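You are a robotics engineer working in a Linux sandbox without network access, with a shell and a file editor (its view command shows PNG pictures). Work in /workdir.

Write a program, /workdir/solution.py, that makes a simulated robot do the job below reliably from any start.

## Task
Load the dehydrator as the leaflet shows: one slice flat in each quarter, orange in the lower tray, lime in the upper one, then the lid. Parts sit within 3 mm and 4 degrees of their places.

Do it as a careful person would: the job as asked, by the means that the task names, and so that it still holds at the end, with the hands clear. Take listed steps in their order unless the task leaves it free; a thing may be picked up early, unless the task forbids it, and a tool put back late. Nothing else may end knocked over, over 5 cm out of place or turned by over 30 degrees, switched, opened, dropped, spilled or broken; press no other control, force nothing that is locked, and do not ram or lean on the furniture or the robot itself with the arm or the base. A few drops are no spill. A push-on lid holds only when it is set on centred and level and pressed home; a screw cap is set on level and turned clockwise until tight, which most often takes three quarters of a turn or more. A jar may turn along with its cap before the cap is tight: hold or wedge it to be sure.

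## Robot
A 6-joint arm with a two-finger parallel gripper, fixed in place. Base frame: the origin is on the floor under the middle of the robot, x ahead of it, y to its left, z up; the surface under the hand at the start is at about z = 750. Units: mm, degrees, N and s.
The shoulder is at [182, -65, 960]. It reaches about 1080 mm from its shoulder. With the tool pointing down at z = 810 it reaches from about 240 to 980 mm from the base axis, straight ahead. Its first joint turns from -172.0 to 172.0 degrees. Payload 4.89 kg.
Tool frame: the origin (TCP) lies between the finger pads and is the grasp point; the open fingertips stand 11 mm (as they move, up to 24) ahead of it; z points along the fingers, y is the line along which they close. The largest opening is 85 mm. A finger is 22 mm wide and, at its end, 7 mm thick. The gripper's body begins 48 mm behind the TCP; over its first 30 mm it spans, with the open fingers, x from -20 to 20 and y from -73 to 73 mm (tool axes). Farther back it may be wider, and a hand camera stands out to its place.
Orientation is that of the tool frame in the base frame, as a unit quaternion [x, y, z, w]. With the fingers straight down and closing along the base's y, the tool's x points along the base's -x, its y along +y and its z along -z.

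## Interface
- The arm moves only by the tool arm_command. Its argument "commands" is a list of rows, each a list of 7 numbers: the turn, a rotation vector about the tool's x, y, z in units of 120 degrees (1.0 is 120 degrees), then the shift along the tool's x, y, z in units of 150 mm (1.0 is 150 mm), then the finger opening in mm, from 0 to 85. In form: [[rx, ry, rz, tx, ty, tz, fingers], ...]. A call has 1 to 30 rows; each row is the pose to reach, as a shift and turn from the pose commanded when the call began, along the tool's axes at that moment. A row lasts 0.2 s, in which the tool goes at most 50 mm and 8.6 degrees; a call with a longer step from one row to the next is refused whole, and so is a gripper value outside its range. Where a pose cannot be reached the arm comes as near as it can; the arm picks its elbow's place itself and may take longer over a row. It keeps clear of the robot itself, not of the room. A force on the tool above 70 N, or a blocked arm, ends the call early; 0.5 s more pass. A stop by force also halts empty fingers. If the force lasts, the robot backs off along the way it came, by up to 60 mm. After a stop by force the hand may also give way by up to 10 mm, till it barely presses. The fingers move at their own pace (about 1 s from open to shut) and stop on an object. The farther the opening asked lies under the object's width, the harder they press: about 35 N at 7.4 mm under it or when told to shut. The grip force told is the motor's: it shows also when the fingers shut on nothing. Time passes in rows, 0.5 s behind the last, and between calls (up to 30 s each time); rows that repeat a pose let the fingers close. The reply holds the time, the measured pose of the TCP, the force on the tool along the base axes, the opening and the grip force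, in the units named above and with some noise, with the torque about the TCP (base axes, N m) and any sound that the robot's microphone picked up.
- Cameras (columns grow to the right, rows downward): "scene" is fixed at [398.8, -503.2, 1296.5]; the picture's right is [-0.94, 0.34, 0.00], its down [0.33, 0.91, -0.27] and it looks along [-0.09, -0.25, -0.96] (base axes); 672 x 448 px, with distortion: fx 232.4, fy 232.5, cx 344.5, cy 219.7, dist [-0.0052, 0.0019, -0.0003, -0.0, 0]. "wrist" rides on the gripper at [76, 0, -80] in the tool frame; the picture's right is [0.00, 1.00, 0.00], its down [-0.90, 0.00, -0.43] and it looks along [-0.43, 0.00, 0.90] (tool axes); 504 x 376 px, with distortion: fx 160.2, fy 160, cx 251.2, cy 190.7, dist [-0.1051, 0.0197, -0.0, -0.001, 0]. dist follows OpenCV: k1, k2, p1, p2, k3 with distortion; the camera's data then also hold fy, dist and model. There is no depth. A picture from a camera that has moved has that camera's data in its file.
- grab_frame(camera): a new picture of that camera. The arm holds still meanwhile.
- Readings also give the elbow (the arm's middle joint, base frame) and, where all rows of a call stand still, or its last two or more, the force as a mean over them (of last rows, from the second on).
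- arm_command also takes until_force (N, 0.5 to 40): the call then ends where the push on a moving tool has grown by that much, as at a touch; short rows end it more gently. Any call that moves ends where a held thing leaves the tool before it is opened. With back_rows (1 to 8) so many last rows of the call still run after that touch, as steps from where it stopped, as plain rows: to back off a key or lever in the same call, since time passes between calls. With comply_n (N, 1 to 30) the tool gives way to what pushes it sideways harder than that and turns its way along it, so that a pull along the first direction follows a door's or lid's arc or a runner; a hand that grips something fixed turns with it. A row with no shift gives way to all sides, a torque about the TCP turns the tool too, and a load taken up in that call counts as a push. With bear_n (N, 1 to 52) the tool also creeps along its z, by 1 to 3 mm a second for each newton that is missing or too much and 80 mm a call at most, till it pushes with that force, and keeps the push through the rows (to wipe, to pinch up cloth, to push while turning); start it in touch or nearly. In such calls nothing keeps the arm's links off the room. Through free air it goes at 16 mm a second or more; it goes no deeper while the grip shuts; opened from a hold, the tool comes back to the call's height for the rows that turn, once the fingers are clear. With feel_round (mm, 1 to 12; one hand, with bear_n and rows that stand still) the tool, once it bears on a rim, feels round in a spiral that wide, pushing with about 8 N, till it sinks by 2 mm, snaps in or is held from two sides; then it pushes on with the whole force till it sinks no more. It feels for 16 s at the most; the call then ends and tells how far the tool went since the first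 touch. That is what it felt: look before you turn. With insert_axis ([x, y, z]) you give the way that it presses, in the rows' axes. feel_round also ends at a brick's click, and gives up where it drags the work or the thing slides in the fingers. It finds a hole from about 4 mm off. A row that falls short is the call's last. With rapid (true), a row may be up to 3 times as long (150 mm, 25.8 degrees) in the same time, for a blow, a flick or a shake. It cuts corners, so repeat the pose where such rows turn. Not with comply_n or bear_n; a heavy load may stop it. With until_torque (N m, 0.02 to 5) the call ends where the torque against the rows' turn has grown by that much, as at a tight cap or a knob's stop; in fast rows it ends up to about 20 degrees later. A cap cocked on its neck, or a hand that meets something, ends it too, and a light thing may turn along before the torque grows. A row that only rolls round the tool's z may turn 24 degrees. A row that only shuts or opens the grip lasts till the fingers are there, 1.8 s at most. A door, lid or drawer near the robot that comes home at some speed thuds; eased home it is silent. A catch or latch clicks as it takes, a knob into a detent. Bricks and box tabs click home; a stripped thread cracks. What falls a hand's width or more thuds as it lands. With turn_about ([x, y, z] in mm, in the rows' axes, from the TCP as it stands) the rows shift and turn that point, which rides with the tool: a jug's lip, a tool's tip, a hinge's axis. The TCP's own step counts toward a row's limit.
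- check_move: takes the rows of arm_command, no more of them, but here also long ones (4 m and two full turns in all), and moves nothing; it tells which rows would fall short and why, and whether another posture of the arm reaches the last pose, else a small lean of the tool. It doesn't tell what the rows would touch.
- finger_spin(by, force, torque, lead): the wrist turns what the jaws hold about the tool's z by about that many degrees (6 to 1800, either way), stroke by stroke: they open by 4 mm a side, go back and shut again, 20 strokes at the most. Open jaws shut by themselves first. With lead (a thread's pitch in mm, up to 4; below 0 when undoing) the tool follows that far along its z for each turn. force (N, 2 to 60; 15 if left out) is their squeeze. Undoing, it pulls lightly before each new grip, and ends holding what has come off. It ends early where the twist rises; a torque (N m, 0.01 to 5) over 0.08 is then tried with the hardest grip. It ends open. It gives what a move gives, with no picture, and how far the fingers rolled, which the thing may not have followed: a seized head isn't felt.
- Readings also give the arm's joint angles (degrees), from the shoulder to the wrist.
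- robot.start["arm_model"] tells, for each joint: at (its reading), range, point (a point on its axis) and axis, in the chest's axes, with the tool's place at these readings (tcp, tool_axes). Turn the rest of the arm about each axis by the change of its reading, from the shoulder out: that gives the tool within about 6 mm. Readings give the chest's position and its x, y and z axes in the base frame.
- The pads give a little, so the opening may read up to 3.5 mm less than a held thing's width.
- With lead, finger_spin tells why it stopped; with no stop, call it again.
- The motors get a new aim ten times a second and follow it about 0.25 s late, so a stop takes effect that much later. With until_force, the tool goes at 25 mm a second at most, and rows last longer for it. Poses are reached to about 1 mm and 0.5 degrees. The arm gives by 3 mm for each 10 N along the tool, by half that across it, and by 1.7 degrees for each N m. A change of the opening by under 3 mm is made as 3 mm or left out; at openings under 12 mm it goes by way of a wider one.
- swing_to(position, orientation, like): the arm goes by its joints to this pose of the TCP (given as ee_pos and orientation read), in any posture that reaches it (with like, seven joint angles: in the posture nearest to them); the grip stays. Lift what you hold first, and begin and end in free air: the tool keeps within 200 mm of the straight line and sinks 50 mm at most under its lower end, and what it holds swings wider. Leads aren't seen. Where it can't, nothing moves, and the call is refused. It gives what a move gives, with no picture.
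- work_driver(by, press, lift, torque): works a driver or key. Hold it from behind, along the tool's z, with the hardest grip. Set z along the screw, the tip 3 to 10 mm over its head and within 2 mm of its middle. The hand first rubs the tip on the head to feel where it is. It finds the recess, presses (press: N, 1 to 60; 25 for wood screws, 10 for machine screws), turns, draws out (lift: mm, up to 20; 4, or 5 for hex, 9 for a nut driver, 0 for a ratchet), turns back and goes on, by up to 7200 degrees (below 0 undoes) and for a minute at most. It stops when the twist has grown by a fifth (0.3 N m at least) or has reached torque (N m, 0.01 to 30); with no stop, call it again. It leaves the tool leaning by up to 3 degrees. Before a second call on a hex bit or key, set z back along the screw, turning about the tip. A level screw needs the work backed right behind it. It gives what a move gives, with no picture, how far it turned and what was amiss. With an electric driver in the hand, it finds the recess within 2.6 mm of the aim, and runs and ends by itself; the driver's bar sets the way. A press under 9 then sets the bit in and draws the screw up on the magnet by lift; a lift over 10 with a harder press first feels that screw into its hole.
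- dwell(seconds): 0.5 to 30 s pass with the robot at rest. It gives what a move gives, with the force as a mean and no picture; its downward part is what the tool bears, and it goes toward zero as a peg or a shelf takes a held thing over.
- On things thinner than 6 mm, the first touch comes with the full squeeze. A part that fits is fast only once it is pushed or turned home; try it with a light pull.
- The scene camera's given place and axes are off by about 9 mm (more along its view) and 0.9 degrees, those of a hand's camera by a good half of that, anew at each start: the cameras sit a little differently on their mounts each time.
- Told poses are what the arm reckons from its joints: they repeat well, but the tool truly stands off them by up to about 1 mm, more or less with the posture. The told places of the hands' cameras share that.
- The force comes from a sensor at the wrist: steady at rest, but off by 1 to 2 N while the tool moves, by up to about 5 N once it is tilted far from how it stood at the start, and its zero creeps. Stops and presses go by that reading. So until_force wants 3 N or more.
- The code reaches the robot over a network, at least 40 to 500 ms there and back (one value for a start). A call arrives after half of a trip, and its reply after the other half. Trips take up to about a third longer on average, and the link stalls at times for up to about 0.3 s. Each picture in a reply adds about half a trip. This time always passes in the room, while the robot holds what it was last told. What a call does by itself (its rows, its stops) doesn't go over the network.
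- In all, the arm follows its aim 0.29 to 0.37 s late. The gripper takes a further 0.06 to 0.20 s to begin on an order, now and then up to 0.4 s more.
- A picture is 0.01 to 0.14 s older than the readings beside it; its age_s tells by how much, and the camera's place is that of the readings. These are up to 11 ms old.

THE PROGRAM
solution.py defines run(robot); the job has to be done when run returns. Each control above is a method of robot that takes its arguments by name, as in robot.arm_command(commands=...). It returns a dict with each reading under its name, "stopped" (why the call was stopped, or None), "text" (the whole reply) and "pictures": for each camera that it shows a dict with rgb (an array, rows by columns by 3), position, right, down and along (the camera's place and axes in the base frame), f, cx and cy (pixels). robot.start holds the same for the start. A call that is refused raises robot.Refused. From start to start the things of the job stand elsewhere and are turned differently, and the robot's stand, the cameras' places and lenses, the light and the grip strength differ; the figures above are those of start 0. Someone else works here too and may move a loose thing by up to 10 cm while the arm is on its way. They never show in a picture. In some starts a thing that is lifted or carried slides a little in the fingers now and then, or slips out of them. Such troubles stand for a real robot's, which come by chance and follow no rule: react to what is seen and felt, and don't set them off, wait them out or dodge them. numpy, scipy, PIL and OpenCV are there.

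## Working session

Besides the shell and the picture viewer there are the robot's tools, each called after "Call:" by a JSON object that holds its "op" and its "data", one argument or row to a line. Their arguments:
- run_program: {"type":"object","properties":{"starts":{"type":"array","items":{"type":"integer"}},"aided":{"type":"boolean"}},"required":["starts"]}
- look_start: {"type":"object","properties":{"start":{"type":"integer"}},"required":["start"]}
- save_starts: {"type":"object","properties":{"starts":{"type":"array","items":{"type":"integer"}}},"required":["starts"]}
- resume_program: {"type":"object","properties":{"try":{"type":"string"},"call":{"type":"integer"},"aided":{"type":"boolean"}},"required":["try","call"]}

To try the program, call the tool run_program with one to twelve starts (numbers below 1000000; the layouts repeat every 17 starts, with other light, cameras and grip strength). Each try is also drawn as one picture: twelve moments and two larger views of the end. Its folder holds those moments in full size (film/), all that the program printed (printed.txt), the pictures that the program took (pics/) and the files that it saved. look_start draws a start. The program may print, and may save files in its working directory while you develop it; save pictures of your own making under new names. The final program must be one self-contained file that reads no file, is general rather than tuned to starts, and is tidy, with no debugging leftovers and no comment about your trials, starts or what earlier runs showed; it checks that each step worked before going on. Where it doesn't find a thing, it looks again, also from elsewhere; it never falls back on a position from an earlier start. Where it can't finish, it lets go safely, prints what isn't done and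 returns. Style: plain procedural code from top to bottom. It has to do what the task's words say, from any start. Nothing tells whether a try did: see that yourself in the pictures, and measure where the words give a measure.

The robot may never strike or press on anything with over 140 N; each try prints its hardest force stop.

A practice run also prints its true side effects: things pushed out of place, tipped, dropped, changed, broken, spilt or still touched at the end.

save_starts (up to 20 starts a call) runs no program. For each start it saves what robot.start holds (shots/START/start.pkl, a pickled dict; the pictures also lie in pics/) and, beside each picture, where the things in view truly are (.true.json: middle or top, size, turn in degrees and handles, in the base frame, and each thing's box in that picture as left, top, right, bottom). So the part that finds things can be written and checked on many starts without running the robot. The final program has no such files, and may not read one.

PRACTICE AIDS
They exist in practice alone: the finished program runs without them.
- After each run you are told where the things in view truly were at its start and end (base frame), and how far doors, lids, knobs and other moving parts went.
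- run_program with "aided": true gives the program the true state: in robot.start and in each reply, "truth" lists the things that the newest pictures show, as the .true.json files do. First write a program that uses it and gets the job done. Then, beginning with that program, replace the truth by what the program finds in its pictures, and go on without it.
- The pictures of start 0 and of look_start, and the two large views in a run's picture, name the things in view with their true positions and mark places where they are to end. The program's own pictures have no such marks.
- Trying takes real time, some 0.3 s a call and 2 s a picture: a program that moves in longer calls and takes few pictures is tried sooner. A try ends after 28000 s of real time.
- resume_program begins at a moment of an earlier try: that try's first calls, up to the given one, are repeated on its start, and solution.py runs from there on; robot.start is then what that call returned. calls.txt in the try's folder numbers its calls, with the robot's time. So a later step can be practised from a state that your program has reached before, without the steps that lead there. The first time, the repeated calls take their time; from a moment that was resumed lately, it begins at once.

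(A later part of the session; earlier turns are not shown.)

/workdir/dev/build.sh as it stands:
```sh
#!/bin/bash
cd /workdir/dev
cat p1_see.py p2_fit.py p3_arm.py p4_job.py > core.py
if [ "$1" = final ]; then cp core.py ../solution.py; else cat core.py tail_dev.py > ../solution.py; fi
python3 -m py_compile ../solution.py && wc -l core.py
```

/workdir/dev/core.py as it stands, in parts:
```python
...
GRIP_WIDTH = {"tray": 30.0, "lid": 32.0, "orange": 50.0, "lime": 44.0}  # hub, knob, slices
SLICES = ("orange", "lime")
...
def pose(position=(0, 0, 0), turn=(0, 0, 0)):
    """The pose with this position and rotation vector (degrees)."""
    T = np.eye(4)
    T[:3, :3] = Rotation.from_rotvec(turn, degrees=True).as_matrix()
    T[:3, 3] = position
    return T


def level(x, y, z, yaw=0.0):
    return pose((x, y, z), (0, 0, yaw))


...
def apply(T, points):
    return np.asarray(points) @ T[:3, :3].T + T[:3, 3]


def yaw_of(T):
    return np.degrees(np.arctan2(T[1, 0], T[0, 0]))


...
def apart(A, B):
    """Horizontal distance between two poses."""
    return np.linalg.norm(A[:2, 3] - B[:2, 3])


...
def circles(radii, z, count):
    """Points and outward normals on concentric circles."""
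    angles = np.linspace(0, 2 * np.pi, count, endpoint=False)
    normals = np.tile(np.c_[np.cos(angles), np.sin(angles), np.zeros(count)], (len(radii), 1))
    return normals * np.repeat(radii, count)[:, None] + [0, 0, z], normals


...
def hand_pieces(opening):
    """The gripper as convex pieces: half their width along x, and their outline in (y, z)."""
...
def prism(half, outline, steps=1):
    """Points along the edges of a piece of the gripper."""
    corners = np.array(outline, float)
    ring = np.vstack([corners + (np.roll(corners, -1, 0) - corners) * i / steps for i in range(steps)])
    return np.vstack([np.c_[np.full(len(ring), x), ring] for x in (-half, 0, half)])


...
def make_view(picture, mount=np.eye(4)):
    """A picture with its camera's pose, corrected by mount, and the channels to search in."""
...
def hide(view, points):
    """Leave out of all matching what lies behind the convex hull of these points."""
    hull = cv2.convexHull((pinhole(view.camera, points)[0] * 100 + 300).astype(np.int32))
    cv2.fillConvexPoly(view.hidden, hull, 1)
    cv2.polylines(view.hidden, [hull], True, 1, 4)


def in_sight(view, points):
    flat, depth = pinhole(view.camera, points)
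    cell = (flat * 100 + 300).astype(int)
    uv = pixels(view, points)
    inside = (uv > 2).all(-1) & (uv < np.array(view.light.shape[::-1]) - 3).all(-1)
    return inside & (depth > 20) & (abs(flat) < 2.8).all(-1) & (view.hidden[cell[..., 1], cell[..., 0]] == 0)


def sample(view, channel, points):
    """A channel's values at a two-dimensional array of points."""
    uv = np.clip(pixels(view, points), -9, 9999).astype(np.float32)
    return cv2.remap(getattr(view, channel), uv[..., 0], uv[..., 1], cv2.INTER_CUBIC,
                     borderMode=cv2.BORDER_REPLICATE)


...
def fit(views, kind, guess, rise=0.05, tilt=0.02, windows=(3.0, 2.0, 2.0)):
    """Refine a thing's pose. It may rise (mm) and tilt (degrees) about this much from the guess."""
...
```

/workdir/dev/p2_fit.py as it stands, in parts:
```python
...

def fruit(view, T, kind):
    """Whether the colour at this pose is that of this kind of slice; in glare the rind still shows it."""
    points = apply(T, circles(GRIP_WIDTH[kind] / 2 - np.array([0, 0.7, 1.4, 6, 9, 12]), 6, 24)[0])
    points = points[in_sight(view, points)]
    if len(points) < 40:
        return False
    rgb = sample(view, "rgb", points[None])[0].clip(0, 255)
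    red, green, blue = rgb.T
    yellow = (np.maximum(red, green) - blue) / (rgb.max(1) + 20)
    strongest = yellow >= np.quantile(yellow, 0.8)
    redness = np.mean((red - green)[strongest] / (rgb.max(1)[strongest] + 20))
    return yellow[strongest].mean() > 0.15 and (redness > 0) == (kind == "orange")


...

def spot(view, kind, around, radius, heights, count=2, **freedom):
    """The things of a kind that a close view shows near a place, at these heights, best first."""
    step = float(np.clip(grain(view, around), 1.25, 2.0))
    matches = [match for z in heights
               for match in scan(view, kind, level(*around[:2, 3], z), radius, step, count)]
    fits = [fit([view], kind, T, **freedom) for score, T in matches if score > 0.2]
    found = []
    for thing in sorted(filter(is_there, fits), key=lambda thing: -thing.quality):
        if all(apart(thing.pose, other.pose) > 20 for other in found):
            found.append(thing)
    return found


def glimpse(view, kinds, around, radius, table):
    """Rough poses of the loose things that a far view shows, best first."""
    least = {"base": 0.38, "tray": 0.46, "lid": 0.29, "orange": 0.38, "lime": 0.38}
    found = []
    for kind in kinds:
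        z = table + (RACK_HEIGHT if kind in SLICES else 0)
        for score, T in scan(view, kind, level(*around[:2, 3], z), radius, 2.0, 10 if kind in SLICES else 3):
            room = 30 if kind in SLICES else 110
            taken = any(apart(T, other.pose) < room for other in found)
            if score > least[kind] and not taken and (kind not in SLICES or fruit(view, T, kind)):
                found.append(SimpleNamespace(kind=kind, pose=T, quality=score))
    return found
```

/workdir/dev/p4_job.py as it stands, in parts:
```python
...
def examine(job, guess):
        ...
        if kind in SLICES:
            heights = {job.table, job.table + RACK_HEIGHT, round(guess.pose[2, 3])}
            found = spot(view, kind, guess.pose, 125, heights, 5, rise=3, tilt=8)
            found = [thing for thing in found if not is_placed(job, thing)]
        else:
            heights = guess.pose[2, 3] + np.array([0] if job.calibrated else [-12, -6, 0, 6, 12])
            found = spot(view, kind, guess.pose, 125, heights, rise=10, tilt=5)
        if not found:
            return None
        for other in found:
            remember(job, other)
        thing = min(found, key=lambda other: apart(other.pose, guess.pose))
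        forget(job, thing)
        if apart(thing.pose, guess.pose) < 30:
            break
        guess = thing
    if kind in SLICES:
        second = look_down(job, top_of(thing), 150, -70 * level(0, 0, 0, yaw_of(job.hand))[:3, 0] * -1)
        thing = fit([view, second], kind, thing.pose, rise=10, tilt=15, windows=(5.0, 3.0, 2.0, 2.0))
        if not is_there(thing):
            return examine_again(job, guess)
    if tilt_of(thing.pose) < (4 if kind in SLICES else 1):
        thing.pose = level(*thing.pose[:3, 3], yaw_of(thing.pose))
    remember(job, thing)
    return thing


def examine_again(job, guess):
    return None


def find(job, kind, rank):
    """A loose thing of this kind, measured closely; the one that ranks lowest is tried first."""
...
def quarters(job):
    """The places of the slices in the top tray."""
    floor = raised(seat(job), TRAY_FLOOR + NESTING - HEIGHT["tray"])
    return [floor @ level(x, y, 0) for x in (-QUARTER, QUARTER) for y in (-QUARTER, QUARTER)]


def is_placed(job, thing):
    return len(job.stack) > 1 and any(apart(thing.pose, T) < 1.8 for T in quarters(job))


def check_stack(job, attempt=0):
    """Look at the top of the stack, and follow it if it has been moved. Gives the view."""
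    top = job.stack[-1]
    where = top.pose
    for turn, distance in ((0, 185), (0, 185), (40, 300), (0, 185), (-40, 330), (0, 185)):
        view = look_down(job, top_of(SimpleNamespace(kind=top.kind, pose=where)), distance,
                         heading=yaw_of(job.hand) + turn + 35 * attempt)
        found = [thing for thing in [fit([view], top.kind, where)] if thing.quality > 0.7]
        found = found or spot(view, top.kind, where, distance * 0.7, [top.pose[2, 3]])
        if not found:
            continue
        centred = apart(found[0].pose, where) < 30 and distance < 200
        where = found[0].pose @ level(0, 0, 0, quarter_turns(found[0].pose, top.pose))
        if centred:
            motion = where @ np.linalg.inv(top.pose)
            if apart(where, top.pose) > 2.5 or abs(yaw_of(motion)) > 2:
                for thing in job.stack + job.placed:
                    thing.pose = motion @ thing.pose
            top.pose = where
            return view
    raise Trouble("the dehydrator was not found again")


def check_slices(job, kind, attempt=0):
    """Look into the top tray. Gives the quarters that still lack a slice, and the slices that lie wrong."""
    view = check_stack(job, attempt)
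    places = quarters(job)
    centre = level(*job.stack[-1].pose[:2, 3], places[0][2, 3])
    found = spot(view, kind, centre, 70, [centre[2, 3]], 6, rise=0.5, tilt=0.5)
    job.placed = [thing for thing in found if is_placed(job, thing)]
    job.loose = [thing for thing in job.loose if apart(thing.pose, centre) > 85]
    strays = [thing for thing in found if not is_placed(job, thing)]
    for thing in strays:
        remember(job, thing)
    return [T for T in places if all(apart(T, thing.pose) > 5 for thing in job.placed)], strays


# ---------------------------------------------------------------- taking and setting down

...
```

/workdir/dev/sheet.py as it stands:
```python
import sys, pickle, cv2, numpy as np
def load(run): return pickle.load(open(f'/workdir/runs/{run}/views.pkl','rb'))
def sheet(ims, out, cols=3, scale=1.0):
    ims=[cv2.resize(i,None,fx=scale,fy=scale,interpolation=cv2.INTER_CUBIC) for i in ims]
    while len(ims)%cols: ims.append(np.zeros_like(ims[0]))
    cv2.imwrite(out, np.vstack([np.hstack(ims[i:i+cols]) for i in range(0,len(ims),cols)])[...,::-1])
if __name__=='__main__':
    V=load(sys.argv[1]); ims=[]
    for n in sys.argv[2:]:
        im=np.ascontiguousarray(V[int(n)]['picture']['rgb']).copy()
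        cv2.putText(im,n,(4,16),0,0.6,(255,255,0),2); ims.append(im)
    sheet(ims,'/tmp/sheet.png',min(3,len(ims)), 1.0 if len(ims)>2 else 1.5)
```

View /tmp/sheet.png

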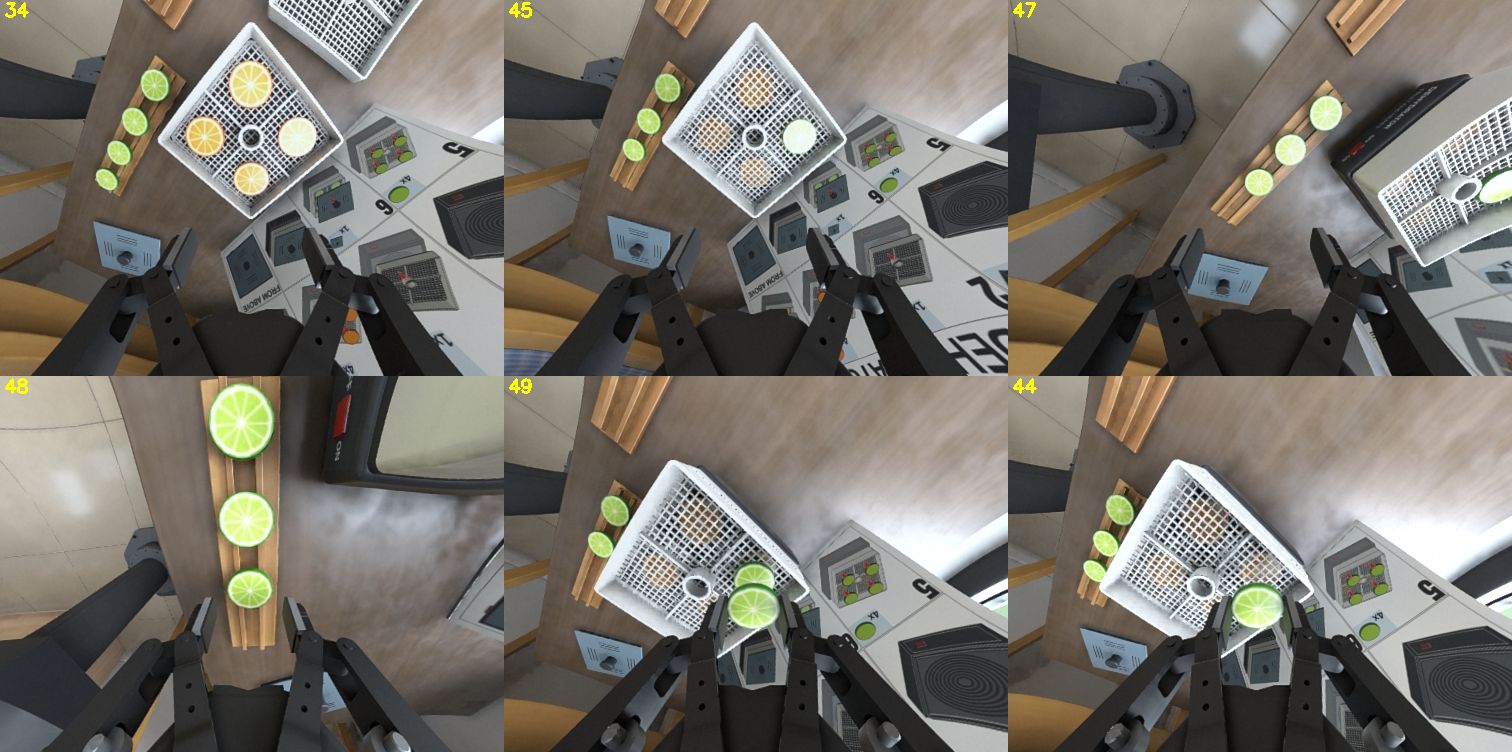

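```bash
cd /workdir/dev && cat > t_mesh.py <<'EOF'
from core import *
from sheet import load
import sys
np.set_printoptions(linewidth=200, precision=2, suppress=True)
def mkview(v):
    view=make_view(v['picture'],v['mount'])
    for half,outline in hand_pieces(v['width']): hide(view,apply(v['hand'],prism(half,outline)))
    return view
if __name__=='__main__':
  V=load('008_start1')
  for n,z in ((34,807),(45,832),(40,832)):
    view=mkview(V[n]); t=fit([view],'tray',level(414,-719,z,83.8))
    line=np.arange(-70,70.1,3.5)
    P=np.stack([*np.meshgrid(line,line),np.full((len(line),)*2,6.5)],-1)
    L=sample(view,'light',apply(t.pose,P))
    holes=L[1::2,1::2]; bars=(L[:-1:2,:-1:2]+L[2::2,:-1:2]+L[:-1:2,2::2]+L[2::2,2::2])/4
    c=(bars-holes)/(bars+10)
    print(n,t.quality); print(np.round(c*100).astype(int))
EOF
python3 t_mesh.py
```

```text
34 0.8872549019607843
[[ 84  82  41  -8   2  83  83  76  74  73  79  74  71  70  74  28  31  79  74  73]
 [ 89 -10   1   4   2  -4  43  87  73  67  74  74  80  24  -4  15  16   0  21  72]
 [ -6   2   1   1   2   0  -5  86  74  67  74  75  79   0   4  10  10  -4   4  72]
 [-43   2   0  -2   1  -2  -2  55  76  69  75  76  34   7  -8   0   0  -6   7   7]
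 [-35   1   1  -1  -1   1   3  56  80  72  80  79  21   5 -14   0  -3 -13   2   3]
 [ 20  -2  -1  -4  -2   4 -12  87  79  73  81  82  72  -6   2   6   6   1  -1  61]
 [ 83  -1  -1   0   4  -7  51  88  75  74  78  81  85   9 -13  14  14 -10  -8  77]
 [ 86  93  71  30  36  77  79  75  72  74  81  80  85  84  68  11  14  67  84  78]
 [ 81  89  74  69  71  70  68  70 -21 -19 -22  28  79  75  76  75  73  75  77  76]
 [ 91  85  74  73  69  73  76  27  36  55  71 -23  86  89  86  83  77  77  80  76]
 [ 77  81  73  70  70  73  75  23  31  60  72 -19  85  82  75  78  80  76  74  79]
 [ 82  81  76  76  72  75  67  75  -3  42  16 -30  72  76  72  75  76  80  78  77]
 [ 88  89  67   5  27  61  81  71  76  31  57  82  84  85  70  32  34  80  86  79]
 [ 92  -4  -2   6  10 -17  15  89  75  77  83  83  86  20 -21  18  14 -10  39  81]
 [ 53   3  -2   6   5   5 -18  68  86  74  83  85  79  -8   5   8  13  -6  -5  81]
 [-28  -4  -1   0   1  -5  14  44  85  79  84  85  35  12 -16   4  -2  10   5  21]
 [-24   5  -8   0   0 -10  10  32  91  77  84  84  29  15  -9   1  -4   1  16  11]
 [ 43   2   0   8   7   3  -8  90  86  76  86  87  75   1   1   5   8   3   3  64]
 [ 76   2  -7  13  14  -5  29  89  86  78  82  88  88   7   5   6  12  -6  -9  82]
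 [ 82  82  65  18  22  78  78  79  82  65  80  87  83  82  64  -5 -13  53  80  82]]
45 0.9362745098039216
[[ 85  85  77  68  87  74  61  71  66  75  79  76  78  63  56  52  72  64  63  57]
 [ 84  82   0  -7  -9   2  57  59  54  51  69  56  58  54  56  43  55  58  64  44]
 [ 82  -8   1   1   0  -1 -14  71  67  59  58  37  69  46  59  54  56  49  52  57]
 [ 82  -5  -1   0   0  -1 -19  77  72  63  58  58  46  53  55  46  53  59  51  43]
 [ 86  -3  -1  -1  -1  -1 -15  68  74  73  75  76  54  59  47  39  46  56  45  39]
 [ 80  -2   0   1   0   2 -21  78  69  73  79  87  82  52  52  48  47  62  62  45]
 [ 85  87  -2  -1  -2  -9  64  70  72  71  75  86  91  49  50  45  60  46  82  39]
 [ 87  97  92  86  66  74  63  57  66  70  77  89  91  86  72  58  72  72  79  50]
 [ 85  88  95  85  77  68  62  61 -10 -14 -31  18  88  86  67  55  58  69  74  49]
 [ 85  68  68  54  39  41  45  39  47  75  76 -22  69  56  48  43  52  55  63  61]
 [ 74  83  63  46  44  49  49  15  52  78  82  -1  78  78  51  53  55  71  59  56]
 [ 60  71  92  57  53  58  48  49   1  44  41 -34  67  63  60  69  45  57  70  57]
 [ 82  87  90  43  46  46  50  64  58  29  39  55  74  55  38  56  55  74  76  65]
 [ 80  83  34  41  51  49  57  67  68  71  64  79  88  49  54  55  63  61  80  44]
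 [ 73  73  47  53  43  54  56  41  66  75  78  90  63  62  57  57  66  66  55  58]
 [ 79  78  45  56  46  55  47  39  76  77  72  90  75  62  57  52  60  68  58  56]
 [ 83  88  33  58  62  59  60  45  67  63  71  95  88  66  58  58  60  71  77  60]
 [ 68  81  85  35  63  53  41  59  58  54  82  83  82  64  63  60  55  66  75  60]
 [ 80  89  75  55  69  65  60  70  45  73  68  72  66  64  61  67  43  66  85  39]
 [ 76  74  70  60  68  61  73  68  70  69  50  53  56  76  60  68  59  65  54  67]]
40 0.9411764705882353
[[ 81  87  68  60  59  45  55  49  52  55  79  66  64  57  78  58  70  52  64  53]
 [ 71  60  65  38  47  39  80  44  61  77  74  51  56  83  40  39  53  77  56  46]
 [ 83  83  41  44  50  53  49  79  60  71  64  59  56  46  60  54  62  48  64  48]
 [ 66  45  40  42  43  49  54  59  84  78  81  79  52  44  56  50  55  46  58  46]
 [ 55  40  38  44  38  46  48  51  86  80  82  81  43  56  40  30  38  55  46  43]
 [ 87  71  40  41  44  47  42  69  85  80  83  84  57  54  47  39  46  57  71  55]
 [ 79  99  50  43  47  44  56  84  84  79  87  83  63  42  46  52  53  55  87  42]
 [ 86  87  81  86  66  32  76  81  80  81  82  81  70  67  62  68  81  86  81  46]
 [ 83  86  79  73  34  60  62  58  -5 -39 -30  -2  45  69  64  71  69  65  73  50]
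 [ 58  40  32  24  22  39  40  48   0  64  74   0  51  60  35  39  49  67  72  66]
 [ 88  75  78  60  56  46  57  39  40  64  56  11  72  51  54  43  53  61  48  58]
 [ 78  74  76  70  58  54  60  55 -11  39  35 -14  59  62  60  57  78  75  58  41]
 [ 77  92  59  48  51  63  60  74  74  22  21  61  53  61  47  47  47  73  77  48]
 [ 85  88  49  49  60  54  56  70  85  81  86  79  71  58  47  53  54  50  82  53]
 [ 92  56  54  59  58  55  58  40  90  87  90  73  54  65  52  49  61  57  74  63]
 [ 78  66  59  63  59  61  55  44  88  83  88  72  54  63  57  48  59  63  67  74]
 [ 82  90  66  67  63  62  62  73  63  64  77  69  56  63  59  62  53  55  74  53]
 [ 83  74  75  59  57  46  71  64  45  44  58  61  67  52  52  61  54  62  66  42]
 [ 70  63  64  41  29  30  45  54  38  33  43  54  55  53  51  58  71  69  61  60]
 [ 61  72  63  61  57  57  58  56  60  55  60  53  55  61  57  53  52  64  61  47]]
```

```bash
cd /workdir/dev && python3 - <<'EOF'
import re
s=open('p2_fit.py').read()
old=s[s.index('def fruit('):s.index('def spot(')]
new='''def colour(view, T, kind):
    """What the colour of a slice at this pose says: "orange", "lime", "glare" or nothing."""
    points = apply(T, circles(GRIP_WIDTH[kind] / 2 - np.array([0, 0.7, 1.4, 6, 9, 12]), 6, 24)[0])
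    points = points[in_sight(view, points)]
    if len(points) < 40:
        return None
    rgb = sample(view, "rgb", points[None])[0].clip(0, 255)
    red, green, blue = rgb.T
    yellow = (np.maximum(red, green) - blue) / (rgb.max(1) + 20)
    strongest = yellow >= np.quantile(yellow, 0.8)
    if yellow[strongest].mean() > 0.2:
        return "orange" if np.mean((red - green)[strongest]) > 0 else "lime"
    return "glare" if np.median(rgb) > 190 else None


def is_there(thing):
    if thing.kind not in SLICES:
        return thing.quality > 0.55
    colours = [colour(m.view, thing.pose, thing.kind) for m in thing.marks]
    return thing.quality > (0.55 if thing.kind in colours else 0.7 if "glare" in colours else 1.0)


def covered(view, tray):
    """Points of a tray's floor around which something hides the mesh."""
    line = np.arange(-70, 71, 3.5)
    points = apply(tray, np.stack([*np.meshgrid(line, line), np.full((len(line), len(line)), 6.5)], -1))
    light = sample(view, "light", points)
    bars = (light[:-1:2, :-1:2] + light[2::2, :-1:2] + light[:-1:2, 2::2] + light[2::2, 2::2]) / 4
    plain = (bars - light[1::2, 1::2] < 0.2 * bars) & in_sight(view, points[1::2, 1::2])
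    plain[8:12, 8:12] = False  # the hub
    return points[1::2, 1::2][cv2.erode(plain.astype(np.uint8), np.ones((3, 3)), borderValue=0) > 0]


'''
s=s.replace(old,new)
s=s.replace("(kind not in SLICES or fruit(view, T, kind))","(kind not in SLICES or colour(view, T, kind) in (kind, \"glare\"))")
open('p2_fit.py','w').write(s)
s=open('p4_job.py').read()
old=s[s.index('def check_slices('):s.index('# ---------------------------------------------------------------- taking')]
new='''def check_slices(job, kind):
    """Look into the top tray. Gives the quarters that still lack a slice, and the slices that lie wrong."""
    view = check_stack(job)
    tray, places = job.stack[-1].pose, quarters(job)
    hidden = covered(view, tray)
    job.loose = [thing for thing in job.loose if apart(thing.pose, tray) > 85]
    job.placed, strays = [], []
    while len(hidden) >= 3:
        distances = np.linalg.norm(hidden[:, None] - hidden, axis=2)
        patch = hidden[distances[(distances < 16).sum(1).argmax()] < 24]
        guess = level(*patch.mean(0)[:2], places[0][2, 3])
        found = spot(view, kind, guess, 15, [guess[2, 3]], 1, rise=0.5, tilt=0.5)
        thing = found[0] if found else SimpleNamespace(kind=kind, pose=guess, quality=0.0)
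        (job.placed if found and is_placed(job, thing) else strays).append(thing)
        hidden = hidden[np.linalg.norm(hidden - guess[:3, 3], axis=1) > 24]
    job.loose += strays
    return [T for T in places if all(apart(T, thing.pose) > 5 for thing in job.placed)], strays


'''
s=s.replace(old,new)
s=s.replace("def check_stack(job, attempt=0):","def check_stack(job):").replace(" + turn + 35 * attempt)"," + turn)")
s=s.replace("-70 * level(0, 0, 0, yaw_of(job.hand))[:3, 0] * -1)","70 * level(0, 0, 0, yaw_of(job.hand))[:3, 0])")
s=s.replace("return examine_again(job, guess)","return None").replace('''def examine_again(job, guess):
    return None


''','')
open('p4_job.py','w').write(s)
EOF
./build.sh
cat > t_cov.py <<'EOF'
from core import *
from sheet import load
from t_mesh import mkview
V=load('008_start1')
import re
log=open('/workdir/runs/008_start1/log.txt').read()
for m in re.finditer(r'check_stack \[0\] -> view(\d+) \[(.*?)\]',log):
    n=int(m[1]); z=807 if m[2].count('tray')==1 else 832; kind='orange' if z==807 else 'lime'
    view=mkview(V[n]); t=fit([view],'tray',level(414,-719,z,83.8))
    hidden=covered(view,t.pose); out=[]
    while len(hidden) >= 3:
        distances = np.linalg.norm(hidden[:, None] - hidden, axis=2)
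        patch = hidden[distances[(distances < 16).sum(1).argmax()] < 24]
        guess = level(*patch.mean(0)[:2], z+7)
        found = spot(view, kind, guess, 15, [guess[2, 3]], 1, rise=0.5, tilt=0.5)
        out.append((len(patch),np.round(guess[:2,3]).tolist(), found and (np.round(found[0].pose[:3,3],1).tolist(),round(found[0].quality,2),colour(view,found[0].pose,kind))))
        hidden = hidden[np.linalg.norm(hidden - guess[:3, 3], axis=1) > 24]
    print(n,len(hidden),out)
EOF
python3 t_cov.py
```

```text
1025 core.py
14 0 []
19 0 [(15, [452.0, -767.0], ([451.0, -765.4, 814.0], np.float64(0.94), 'orange'))]
24 0 [(15, [451.0, -768.0], ([451.2, -765.2, 814.1], np.float64(0.94), 'orange')), (15, [369.0, -757.0], ([369.9, -755.6, 814.0], np.float64(0.92), 'orange'))]
29 0 [(15, [452.0, -768.0], ([451.3, -765.2, 814.1], np.float64(0.96), 'orange')), (15, [460.0, -681.0], ([459.3, -682.0, 814.0], np.float64(0.92), 'orange')), (15, [369.0, -757.0], ([369.9, -755.5, 814.0], np.float64(0.92), 'orange'))]
34 0 [(15, [452.0, -768.0], ([451.3, -765.5, 814.1], np.float64(0.92), 'glare')), (15, [369.0, -757.0], ([369.9, -755.8, 814.1], np.float64(0.9), 'orange')), (14, [459.0, -682.0], ([459.3, -682.5, 814.0], np.float64(0.88), 'orange')), (14, [376.0, -673.0], ([378.0, -673.9, 814.0], np.float64(0.85), 'orange'))]
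40 0 []
45 0 [(12, [451.0, -765.0], ([449.6, -763.6, 839.1], np.float64(0.81), 'glare'))]
50 0 [(12, [451.0, -766.0], ([449.7, -764.1, 839.1], np.float64(0.79), 'lime'))]
55 0 [(12, [451.0, -765.0], ([449.5, -763.8, 839.1], np.float64(0.83), 'glare')), (12, [367.0, -756.0], ([368.9, -755.3, 839.0], np.float64(0.88), 'lime'))]
60 0 [(12, [451.0, -765.0], ([449.5, -763.5, 839.0], np.float64(0.83), 'lime')), (12, [367.0, -756.0], ([368.8, -755.2, 839.0], np.float64(0.92), 'lime'))]
65 0 [(12, [451.0, -765.0], ([449.6, -763.4, 839.1], np.float64(0.79), 'glare')), (12, [460.0, -682.0], ([459.7, -682.0, 839.0], np.float64(0.9), 'lime')), (12, [367.0, -756.0], ([368.9, -755.2, 839.0], np.float64(0.85), 'lime'))]
70 0 [(12, [451.0, -765.0], ([449.6, -763.5, 839.1], np.float64(0.83), 'glare')), (12, [460.0, -682.0], ([459.6, -682.1, 839.0], np.float64(0.83), 'lime')), (12, [367.0, -756.0], ([368.7, -755.3, 839.1], np.float64(0.88), 'lime'))]
75 0 [(12, [451.0, -765.0], ([450.8, -765.1, 839.1], np.float64(0.94), 'glare')), (12, [460.0, -682.0], ([459.6, -682.1, 839.0], np.float64(0.88), 'lime')), (12, [367.0, -756.0], ([368.8, -755.1, 839.0], np.float64(0.85), 'lime'))]
83 0 [(12, [460.0, -681.0], ([459.6, -682.1, 839.0], np.float64(0.92), 'lime')), (12, [367.0, -756.0], ([368.4, -755.2, 839.0], np.float64(0.92), 'lime')), (11, [453.0, -767.0], [])]
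91 0 [(12, [460.0, -681.0], ([459.6, -681.9, 839.0], np.float64(0.92), 'lime')), (12, [367.0, -756.0], ([368.4, -755.2, 839.0], np.float64(0.85), 'lime')), (11, [453.0, -767.0], ([451.3, -765.4, 839.1], np.float64(0.94), 'glare'))]
99 0 [(12, [460.0, -682.0], ([459.6, -682.2, 839.0], np.float64(0.85), 'lime')), (12, [367.0, -756.0], ([368.4, -755.2, 839.0], np.float64(0.85), 'lime')), (11, [453.0, -768.0], ([451.3, -765.5, 839.1], np.float64(0.94), 'glare'))]
107 0 [(12, [460.0, -682.0], ([459.5, -682.2, 839.0], np.float64(0.9), 'lime')), (12, [367.0, -756.0], ([368.3, -755.4, 839.1], np.float64(0.9), 'lime')), (11, [452.0, -768.0], [])]
```

Call:
{"op": "run_program", "data": {
  "starts": [0,2,3,4],
  "aided": true
}}

```text
start 0: the program ran to its end; ended at 393 s after 254 calls; force stops 0; side effects: none; picture: runs/009_start0/film.png
truly, at the start (base frame, mm): dehydrator base middle [416.0, -730.0, 781.0], turned -174.0 degrees; drying tray middle [629.0, -726.0, 765.0], turned 177.0 degrees; orange slice middle [707.0, -533.0, 767.0], turned -172.0 degrees; orange slice middle [643.0, -543.0, 767.0], turned -132.0 degrees; orange slice middle [578.0, -552.0, 767.0], turned -92.0 degrees; orange slice middle [514.0, -562.0, 767.0], turned -52.0 degrees; drying tray middle [221.0, -712.0, 765.0], turned -179.0 degrees; lime slice middle [418.0, -543.0, 767.0], turned -173.0 degrees; lime slice middle [353.0, -551.0, 767.0], turned -133.0 degrees; lime slice middle [289.0, -559.0, 767.0], turned -93.0 degrees; lime slice middle [224.0, -566.0, 767.0], turned -53.0 degrees; dehydrator lid middle [12.0, -720.0, 765.0], turned -145.0 degrees; tea towel middle [-511.0, -561.0, 911.0], its own corners [[-745.0, -896.0, 911.0], [-282.0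, -892.0, 912.0], [-274.0, -230.0, 911.0], [-737.0, -235.0, 911.0]], 100% lying open
truly, at the end (base frame, mm): dehydrator base middle [416.0, -730.0, 781.0], turned -174.0 degrees; drying tray middle [415.0, -731.0, 822.0], turned -174.0 degrees; drying tray middle [415.0, -732.0, 847.0], turned -175.0 degrees; dehydrator lid middle [416.0, -732.0, 872.0], turned -174.0 degrees; draining rack middle [321.0, -555.0, 757.0], turned -173.0 degrees; leaflet middle [386.0, -940.0, 883.0], turned 179.0 degrees; draining rack middle [611.0, -548.0, 757.0], turned -172.0 degrees
The dehydrator is loaded.

start 2: the program ran to its end; ended at 532 s after 341 calls; force stops 0; side effects: none; picture: runs/009_start2/film.png
truly, at the start (base frame, mm): dehydrator base middle [424.0, -723.0, 781.0], turned 2.0 degrees; drying tray middle [658.0, -698.0, 765.0], turned -174.0 degrees; orange slice middle [651.0, -542.0, 767.0], turned 175.0 degrees; orange slice middle [587.0, -536.0, 767.0], turned -145.0 degrees; orange slice middle [522.0, -530.0, 767.0], turned -105.0 degrees; orange slice middle [457.0, -524.0, 767.0], turned -65.0 degrees; drying tray middle [212.0, -721.0, 765.0], turned 173.0 degrees; lime slice middle [328.0, -582.0, 767.0], turned 176.0 degrees; lime slice middle [263.0, -577.0, 767.0], turned -144.0 degrees; lime slice middle [198.0, -572.0, 767.0], turned -104.0 degrees; lime slice middle [134.0, -567.0, 767.0], turned -64.0 degrees; dehydrator lid middle [-36.0, -612.0, 765.0], turned -71.0 degrees; draining rack middle [231.0, -575.0, 757.0], turned 176.0 degrees
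truly, at the end (base frame, mm): dehydrator base middle [424.0, -723.0, 781.0], turned 2.0 degrees; drying tray middle [423.0, -721.0, 847.0], turned -178.0 degrees; orange slice middle [467.0, -761.0, 817.0], turned 137.0 degrees; orange slice middle [384.0, -763.0, 817.0], turned 177.0 degrees; orange slice middle [463.0, -678.0, 817.0], turned -52.0 degrees; orange slice middle [381.0, -682.0, 817.0], turned -105.0 degrees; drying tray middle [423.0, -721.0, 822.0], turned -178.0 degrees; lime slice middle [381.0, -681.0, 842.0], turned 143.0 degrees; lime slice middle [464.0, -679.0, 842.0], turned -178.0 degrees; lime slice middle [385.0, -763.0, 842.0], turned -142.0 degrees; lime slice middle [466.0, -761.0, 842.0], turned -103.0 degrees; dehydrator lid middle [-36.0, -612.0, 765.0], turned -71.0 degrees; draining rack middle [231.0, -575.0, 757.0], turned 176.0 degrees
At the lime slices: the lime slipped out of the fingers.
At the lid: the arm did not reach its aim.
At the lid: the arm did not reach its aim.
At the lid: the arm did not reach its aim.
At the lid: the arm did not reach its aim.
At the lid: the arm did not reach its aim.
At the lid: the arm did not reach its aim.
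At the lid: the arm did not reach its aim.
At the lid: the arm did not reach its aim.
Not done: the lid

start 3: the program ran to its end; ended at 456 s after 347 calls; force stops 0; side effects: none; picture: runs/009_start3/film.png
truly, at the start (base frame, mm): dehydrator base middle [435.0, -732.0, 781.0], turned 176.0 degrees; drying tray middle [678.0, -705.0, 765.0], turned 98.0 degrees; orange slice middle [651.0, -546.0, 767.0], turned 179.0 degrees; orange slice middle [586.0, -545.0, 767.0], turned -141.0 degrees; orange slice middle [521.0, -544.0, 767.0], turned -101.0 degrees; orange slice middle [456.0, -543.0, 767.0], turned -61.0 degrees; drying tray middle [219.0, -720.0, 765.0], turned 172.0 degrees; lime slice middle [354.0, -566.0, 767.0], turned -178.0 degrees; lime slice middle [289.0, -569.0, 767.0], turned -138.0 degrees; lime slice middle [224.0, -571.0, 767.0], turned -98.0 degrees; lime slice middle [159.0, -573.0, 767.0], turned -58.0 degrees; dehydrator lid middle [-2.0, -708.0, 765.0], turned -36.0 degrees; draining rack middle [553.0, -544.0, 757.0], turned 179.0 degrees
truly, at the end (base frame, mm): dehydrator base middle [435.0, -732.0, 781.0], turned 176.0 degrees; drying tray middle [435.0, -733.0, 847.0], turned 85.0 degrees; drying tray middle [435.0, -733.0, 822.0], turned 176.0 degrees; dehydrator lid middle [435.0, -733.0, 872.0], turned -5.0 degrees; leaflet middle [417.0, -945.0, 883.0], turned 180.0 degrees; draining rack middle [257.0, -570.0, 757.0], turned -178.0 degrees; draining rack middle [553.0, -544.0, 757.0], turned 179.0 degrees
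The dehydrator is loaded.

start 4: the program ran to its end; ended at 453 s after 332 calls; force stops 0; side effects: none; picture: runs/009_start4/film.png
truly, at the start (base frame, mm): dehydrator base middle [407.0, -724.0, 781.0], turned -179.0 degrees; drying tray middle [609.0, -744.0, 765.0], turned 178.0 degrees; orange slice middle [718.0, -572.0, 767.0], turned -180.0 degrees; orange slice middle [653.0, -572.0, 767.0], turned -140.0 degrees; orange slice middle [588.0, -572.0, 767.0], turned -100.0 degrees; orange slice middle [523.0, -572.0, 767.0], turned -60.0 degrees; drying tray middle [186.0, -724.0, 765.0], turned -175.0 degrees; lime slice middle [418.0, -585.0, 767.0], turned 169.0 degrees; lime slice middle [355.0, -572.0, 767.0], turned -151.0 degrees; lime slice middle [291.0, -560.0, 767.0], turned -111.0 degrees; lime slice middle [227.0, -547.0, 767.0], turned -71.0 degrees; dehydrator lid middle [-13.0, -744.0, 765.0], turned 93.0 degrees; draining rack middle [323.0, -566.0, 757.0], turned 169.0 degrees
truly, at the end (base frame, mm): dehydrator base middle [407.0, -724.0, 781.0], turned -179.0 degrees; drying tray middle [406.0, -725.0, 822.0], turned -179.0 degrees; orange slice middle [449.0, -763.0, 817.0], turned -134.0 degrees; orange slice middle [451.0, -689.0, 823.0], turned 171.0 degrees; orange slice middle [451.0, -689.0, 817.0], turned -45.0 degrees; orange slice middle [365.0, -683.0, 817.0], turned -104.0 degrees; drying tray middle [186.0, -724.0, 765.0], turned -175.0 degrees; lime slice middle [418.0, -585.0, 767.0], turned 169.0 degrees; lime slice middle [355.0, -572.0, 767.0], turned -151.0 degrees; lime slice middle [291.0, -560.0, 767.0], turned -111.0 degrees; lime slice middle [227.0, -547.0, 767.0],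 turned -71.0 degrees; dehydrator lid middle [-13.0, -744.0, 765.0], turned 93.0 degrees; draining rack middle [323.0, -566.0, 757.0], turned 169.0 degrees; draining rack middle [620.0, -572.0, 757.0], turned -180.0 degrees; leaflet middle [441.0, -941.0, 883.0], turned -179.0 degrees
At the orange slices: the orange did not come to rest at its place.
At the orange slices: the orange did not come to rest at its place.
At the orange slices: the orange did not come to rest at its place.
At the orange slices: the fingers met something on their way to the orange.
At the orange slices: the orange did not come to rest at its place.
At the orange slices: the orange did not come to rest at its place.
At the orange slices: the orange did not come to rest at its place.
At the orange slices: the orange did not come to rest at its place.
Not done: the orange slices, the upper tray, the lime slices, the lid
```

```bash
cd /workdir/runs; ls; tail -qn1 0*/log.txt
```

```text
002_start1
003_start1
004_start1
005_start1
006_start1
008_start1
009_start0
009_start2
009_start3
009_start4
[394 772s] cpu 156.027311058
[254 392s] cpu 26.400451206
[341 532s] cpu 70.53403682300001
[347 456s] cpu 36.992660725
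[332 453s] cpu 58.655343651
```

```bash
cd /workdir/runs; cat > ../dev/lg.sh <<'EOF'
#!/bin/bash
# lg.sh RUN FROM TO [width]  : log lines between calls FROM..TO without moves
awk -v a=$2 -v b=$3 '{n=substr($1,2)+0; if(n>=a&&n<=b)print}' /workdir/runs/$1/log.txt | grep -v "${SKIP:- move | set_fingers | take_view | find }" -E | sed -E 's/np.float64\(([0-9]+)[.0-9]*\)/\1/g; s/ y-?0.0 t0.0//g; s/([0-9]\.[0-9])[0-9]{3,}/\1/g' | cut -c1-${4:-230}
EOF
chmod +x ../dev/lg.sh; grep -n TROUBLE 009_start2/log.txt | head -5 | cut -c1-250; grep -n TROUBLE 009_start4/log.txt | head -3 | cut -c1-250;  SKIP=" move | set_fingers | take_view | find | spot | check_stack " ../dev/lg.sh 009_start4 60 135
```

```text
321:[207 303s] move [(264.2,-576.9,904.1 y-5.2 t0.5) 25.0] TROUBLE the lime slipped out of the fingers
322:[207 303s] fill_tray [lime] TROUBLE the lime slipped out of the fingers
419:[267 396s] move [(-35.7,-611.8,904.2 y-30.5 t0.0) 45.0] TROUBLE the arm did not reach its aim
420:[267 396s] add_part [lid] TROUBLE the arm did not reach its aim
426:[274 408s] move [(-93.2,-635.2,904.2 y22.1 t0.0) 45.0] TROUBLE the arm did not reach its aim
268:[171 241s] fill_tray [orange] TROUBLE the orange did not come to rest at its place
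306:[195 271s] fill_tray [orange] TROUBLE the orange did not come to rest at its place
344:[219 302s] fill_tray [orange] TROUBLE the orange did not come to rest at its place
[60 95s] TRUTH [('orange', 447, -765, 864, -134, 1)]
[60 95s] see_in_hand [] -> view19 (446.4,-767.6,859.8 y45.7 t2.0) in hand [-2.2  1.4 19.2]
[67 104s] TRUTH [('orange', 449, -763, 817, -134, 0)]
[67 104s] check_slices [orange] -> [[(365.9,-767.0,813.6 y1.1 t0.0) (364.3,-685.0,813.6 y1.1 t0.0) (446.3,-683.4,813.6 y1.1 t0.0)] []] [base(406.6,-725.3,749.5 y1.0 t0.0)q0.95 tray(405.6,-725.1,806.6 y1.2 t0.0)q0.93][orange(448.3,
[71 110s] examine [orange(653.6,-572.0,765.6 y-0.0 t0.7)q0.94] -> orange(652.6,-572.6,765.2 y-0.1 t0.0)q0.99 
[71 110s] plan [orange(652.6,-572.6,765.2 y-0.1 t0.0)q0.99 (365.9,-767.0,813.6 y1.1 t0.0)] -> cost 9.0 pick (652.6,-572.6,784.1 y-0.1 t0.0) place (365.9,-767.0,832.6 y-43.9 t0.0) open 62.0 
[81 125s] TRUTH [('orange', 366, -766, 862, 176, 1)]
[81 125s] see_in_hand [] -> view24 (366.2,-767.6,859.9 y-44.5 t0.7) in hand [ 1.9  1.1 19.4]
[88 135s] TRUTH [('tray', 406, -725, 822, -179, 0), ('orange', 366, -765, 817, 176, 0)]
[88 135s] check_slices [orange] -> [[(364.4,-685.2,813.7 y1.1 t0.0) (446.4,-683.6,813.7 y1.1 t0.0)] []] [base(406.6,-725.3,749.5 y1.0 t0.0)q0.95 tray(405.8,-725.5,806.7 y1.2 t0.0)q0.93][orange(365.4,-765.8,813.7 y-0.0 t0.1)q0.88 o
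[92 139s] examine [orange(587.9,-572.6,764.9 y-0.0 t1.3)q1.00] -> orange(587.1,-572.8,762.6)q0.95 
[92 139s] plan [orange(587.1,-572.8,762.6)q0.95 (446.4,-683.6,813.7 y1.1 t0.0)] -> cost 13.3 pick (587.1,-572.8,781.5) place (446.4,-683.6,832.6 y46.1 t0.0) open 62.0 
[102 153s] TRUTH [('orange', 446, -682, 864, -54, 0)]
[102 153s] see_in_hand [] -> view29 (445.5,-684.4,859.2 y45.4 t2.5) in hand [-1.1  1.3 19. ]
[109 163s] TRUTH [('orange', 448, -681, 817, -53, 0)]
[109 163s] check_slices [orange] -> [[(364.4,-685.1,813.7 y1.1 t0.0)] []] [base(406.6,-725.3,749.5 y1.0 t0.0)q0.95 tray(405.8,-725.3,806.7 y1.2 t0.0)q0.93][orange(365.3,-765.6,813.8 y0.0 t0.1)q0.92 orange(448.4,-764.3,813.8 y-0.0 
[113 167s] examine [orange(523.1,-573.2,766.2 y-0.0 t0.3)q1.00] -> orange(522.7,-572.3,765.2)q1.00 
[113 167s] plan [orange(522.7,-572.3,765.2)q1.00 (364.4,-685.1,813.7 y1.1 t0.0)] -> cost 9.0 pick (522.7,-572.3,784.2) place (364.4,-685.1,832.7 y-43.9 t0.0) open 62.0 
[123 181s] TRUTH [('orange', 364, -686, 862, -104, 1)]
[123 181s] see_in_hand [] -> view34 (363.9,-687.0,859.4 y-44.4 t0.8) in hand [ 1.3  1.3 19.5]
[130 191s] TRUTH [('orange', 366, -684, 817, -104, 0)]
[130 191s] check_slices [orange] -> [[(446.5,-683.6,813.8 y1.1 t0.0)] [orange(447.5,-682.1,813.8)q0.79]] [base(406.6,-725.3,749.5 y1.0 t0.0)q0.95 tray(406.0,-725.6,806.8 y1.2 t0.0)q0.93][orange(365.5,-765.9,813.8 y0.0 t0.1)q0.81 o
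[134 194s] examine [orange(447.5,-682.1,813.8)q0.79] -> None 
```

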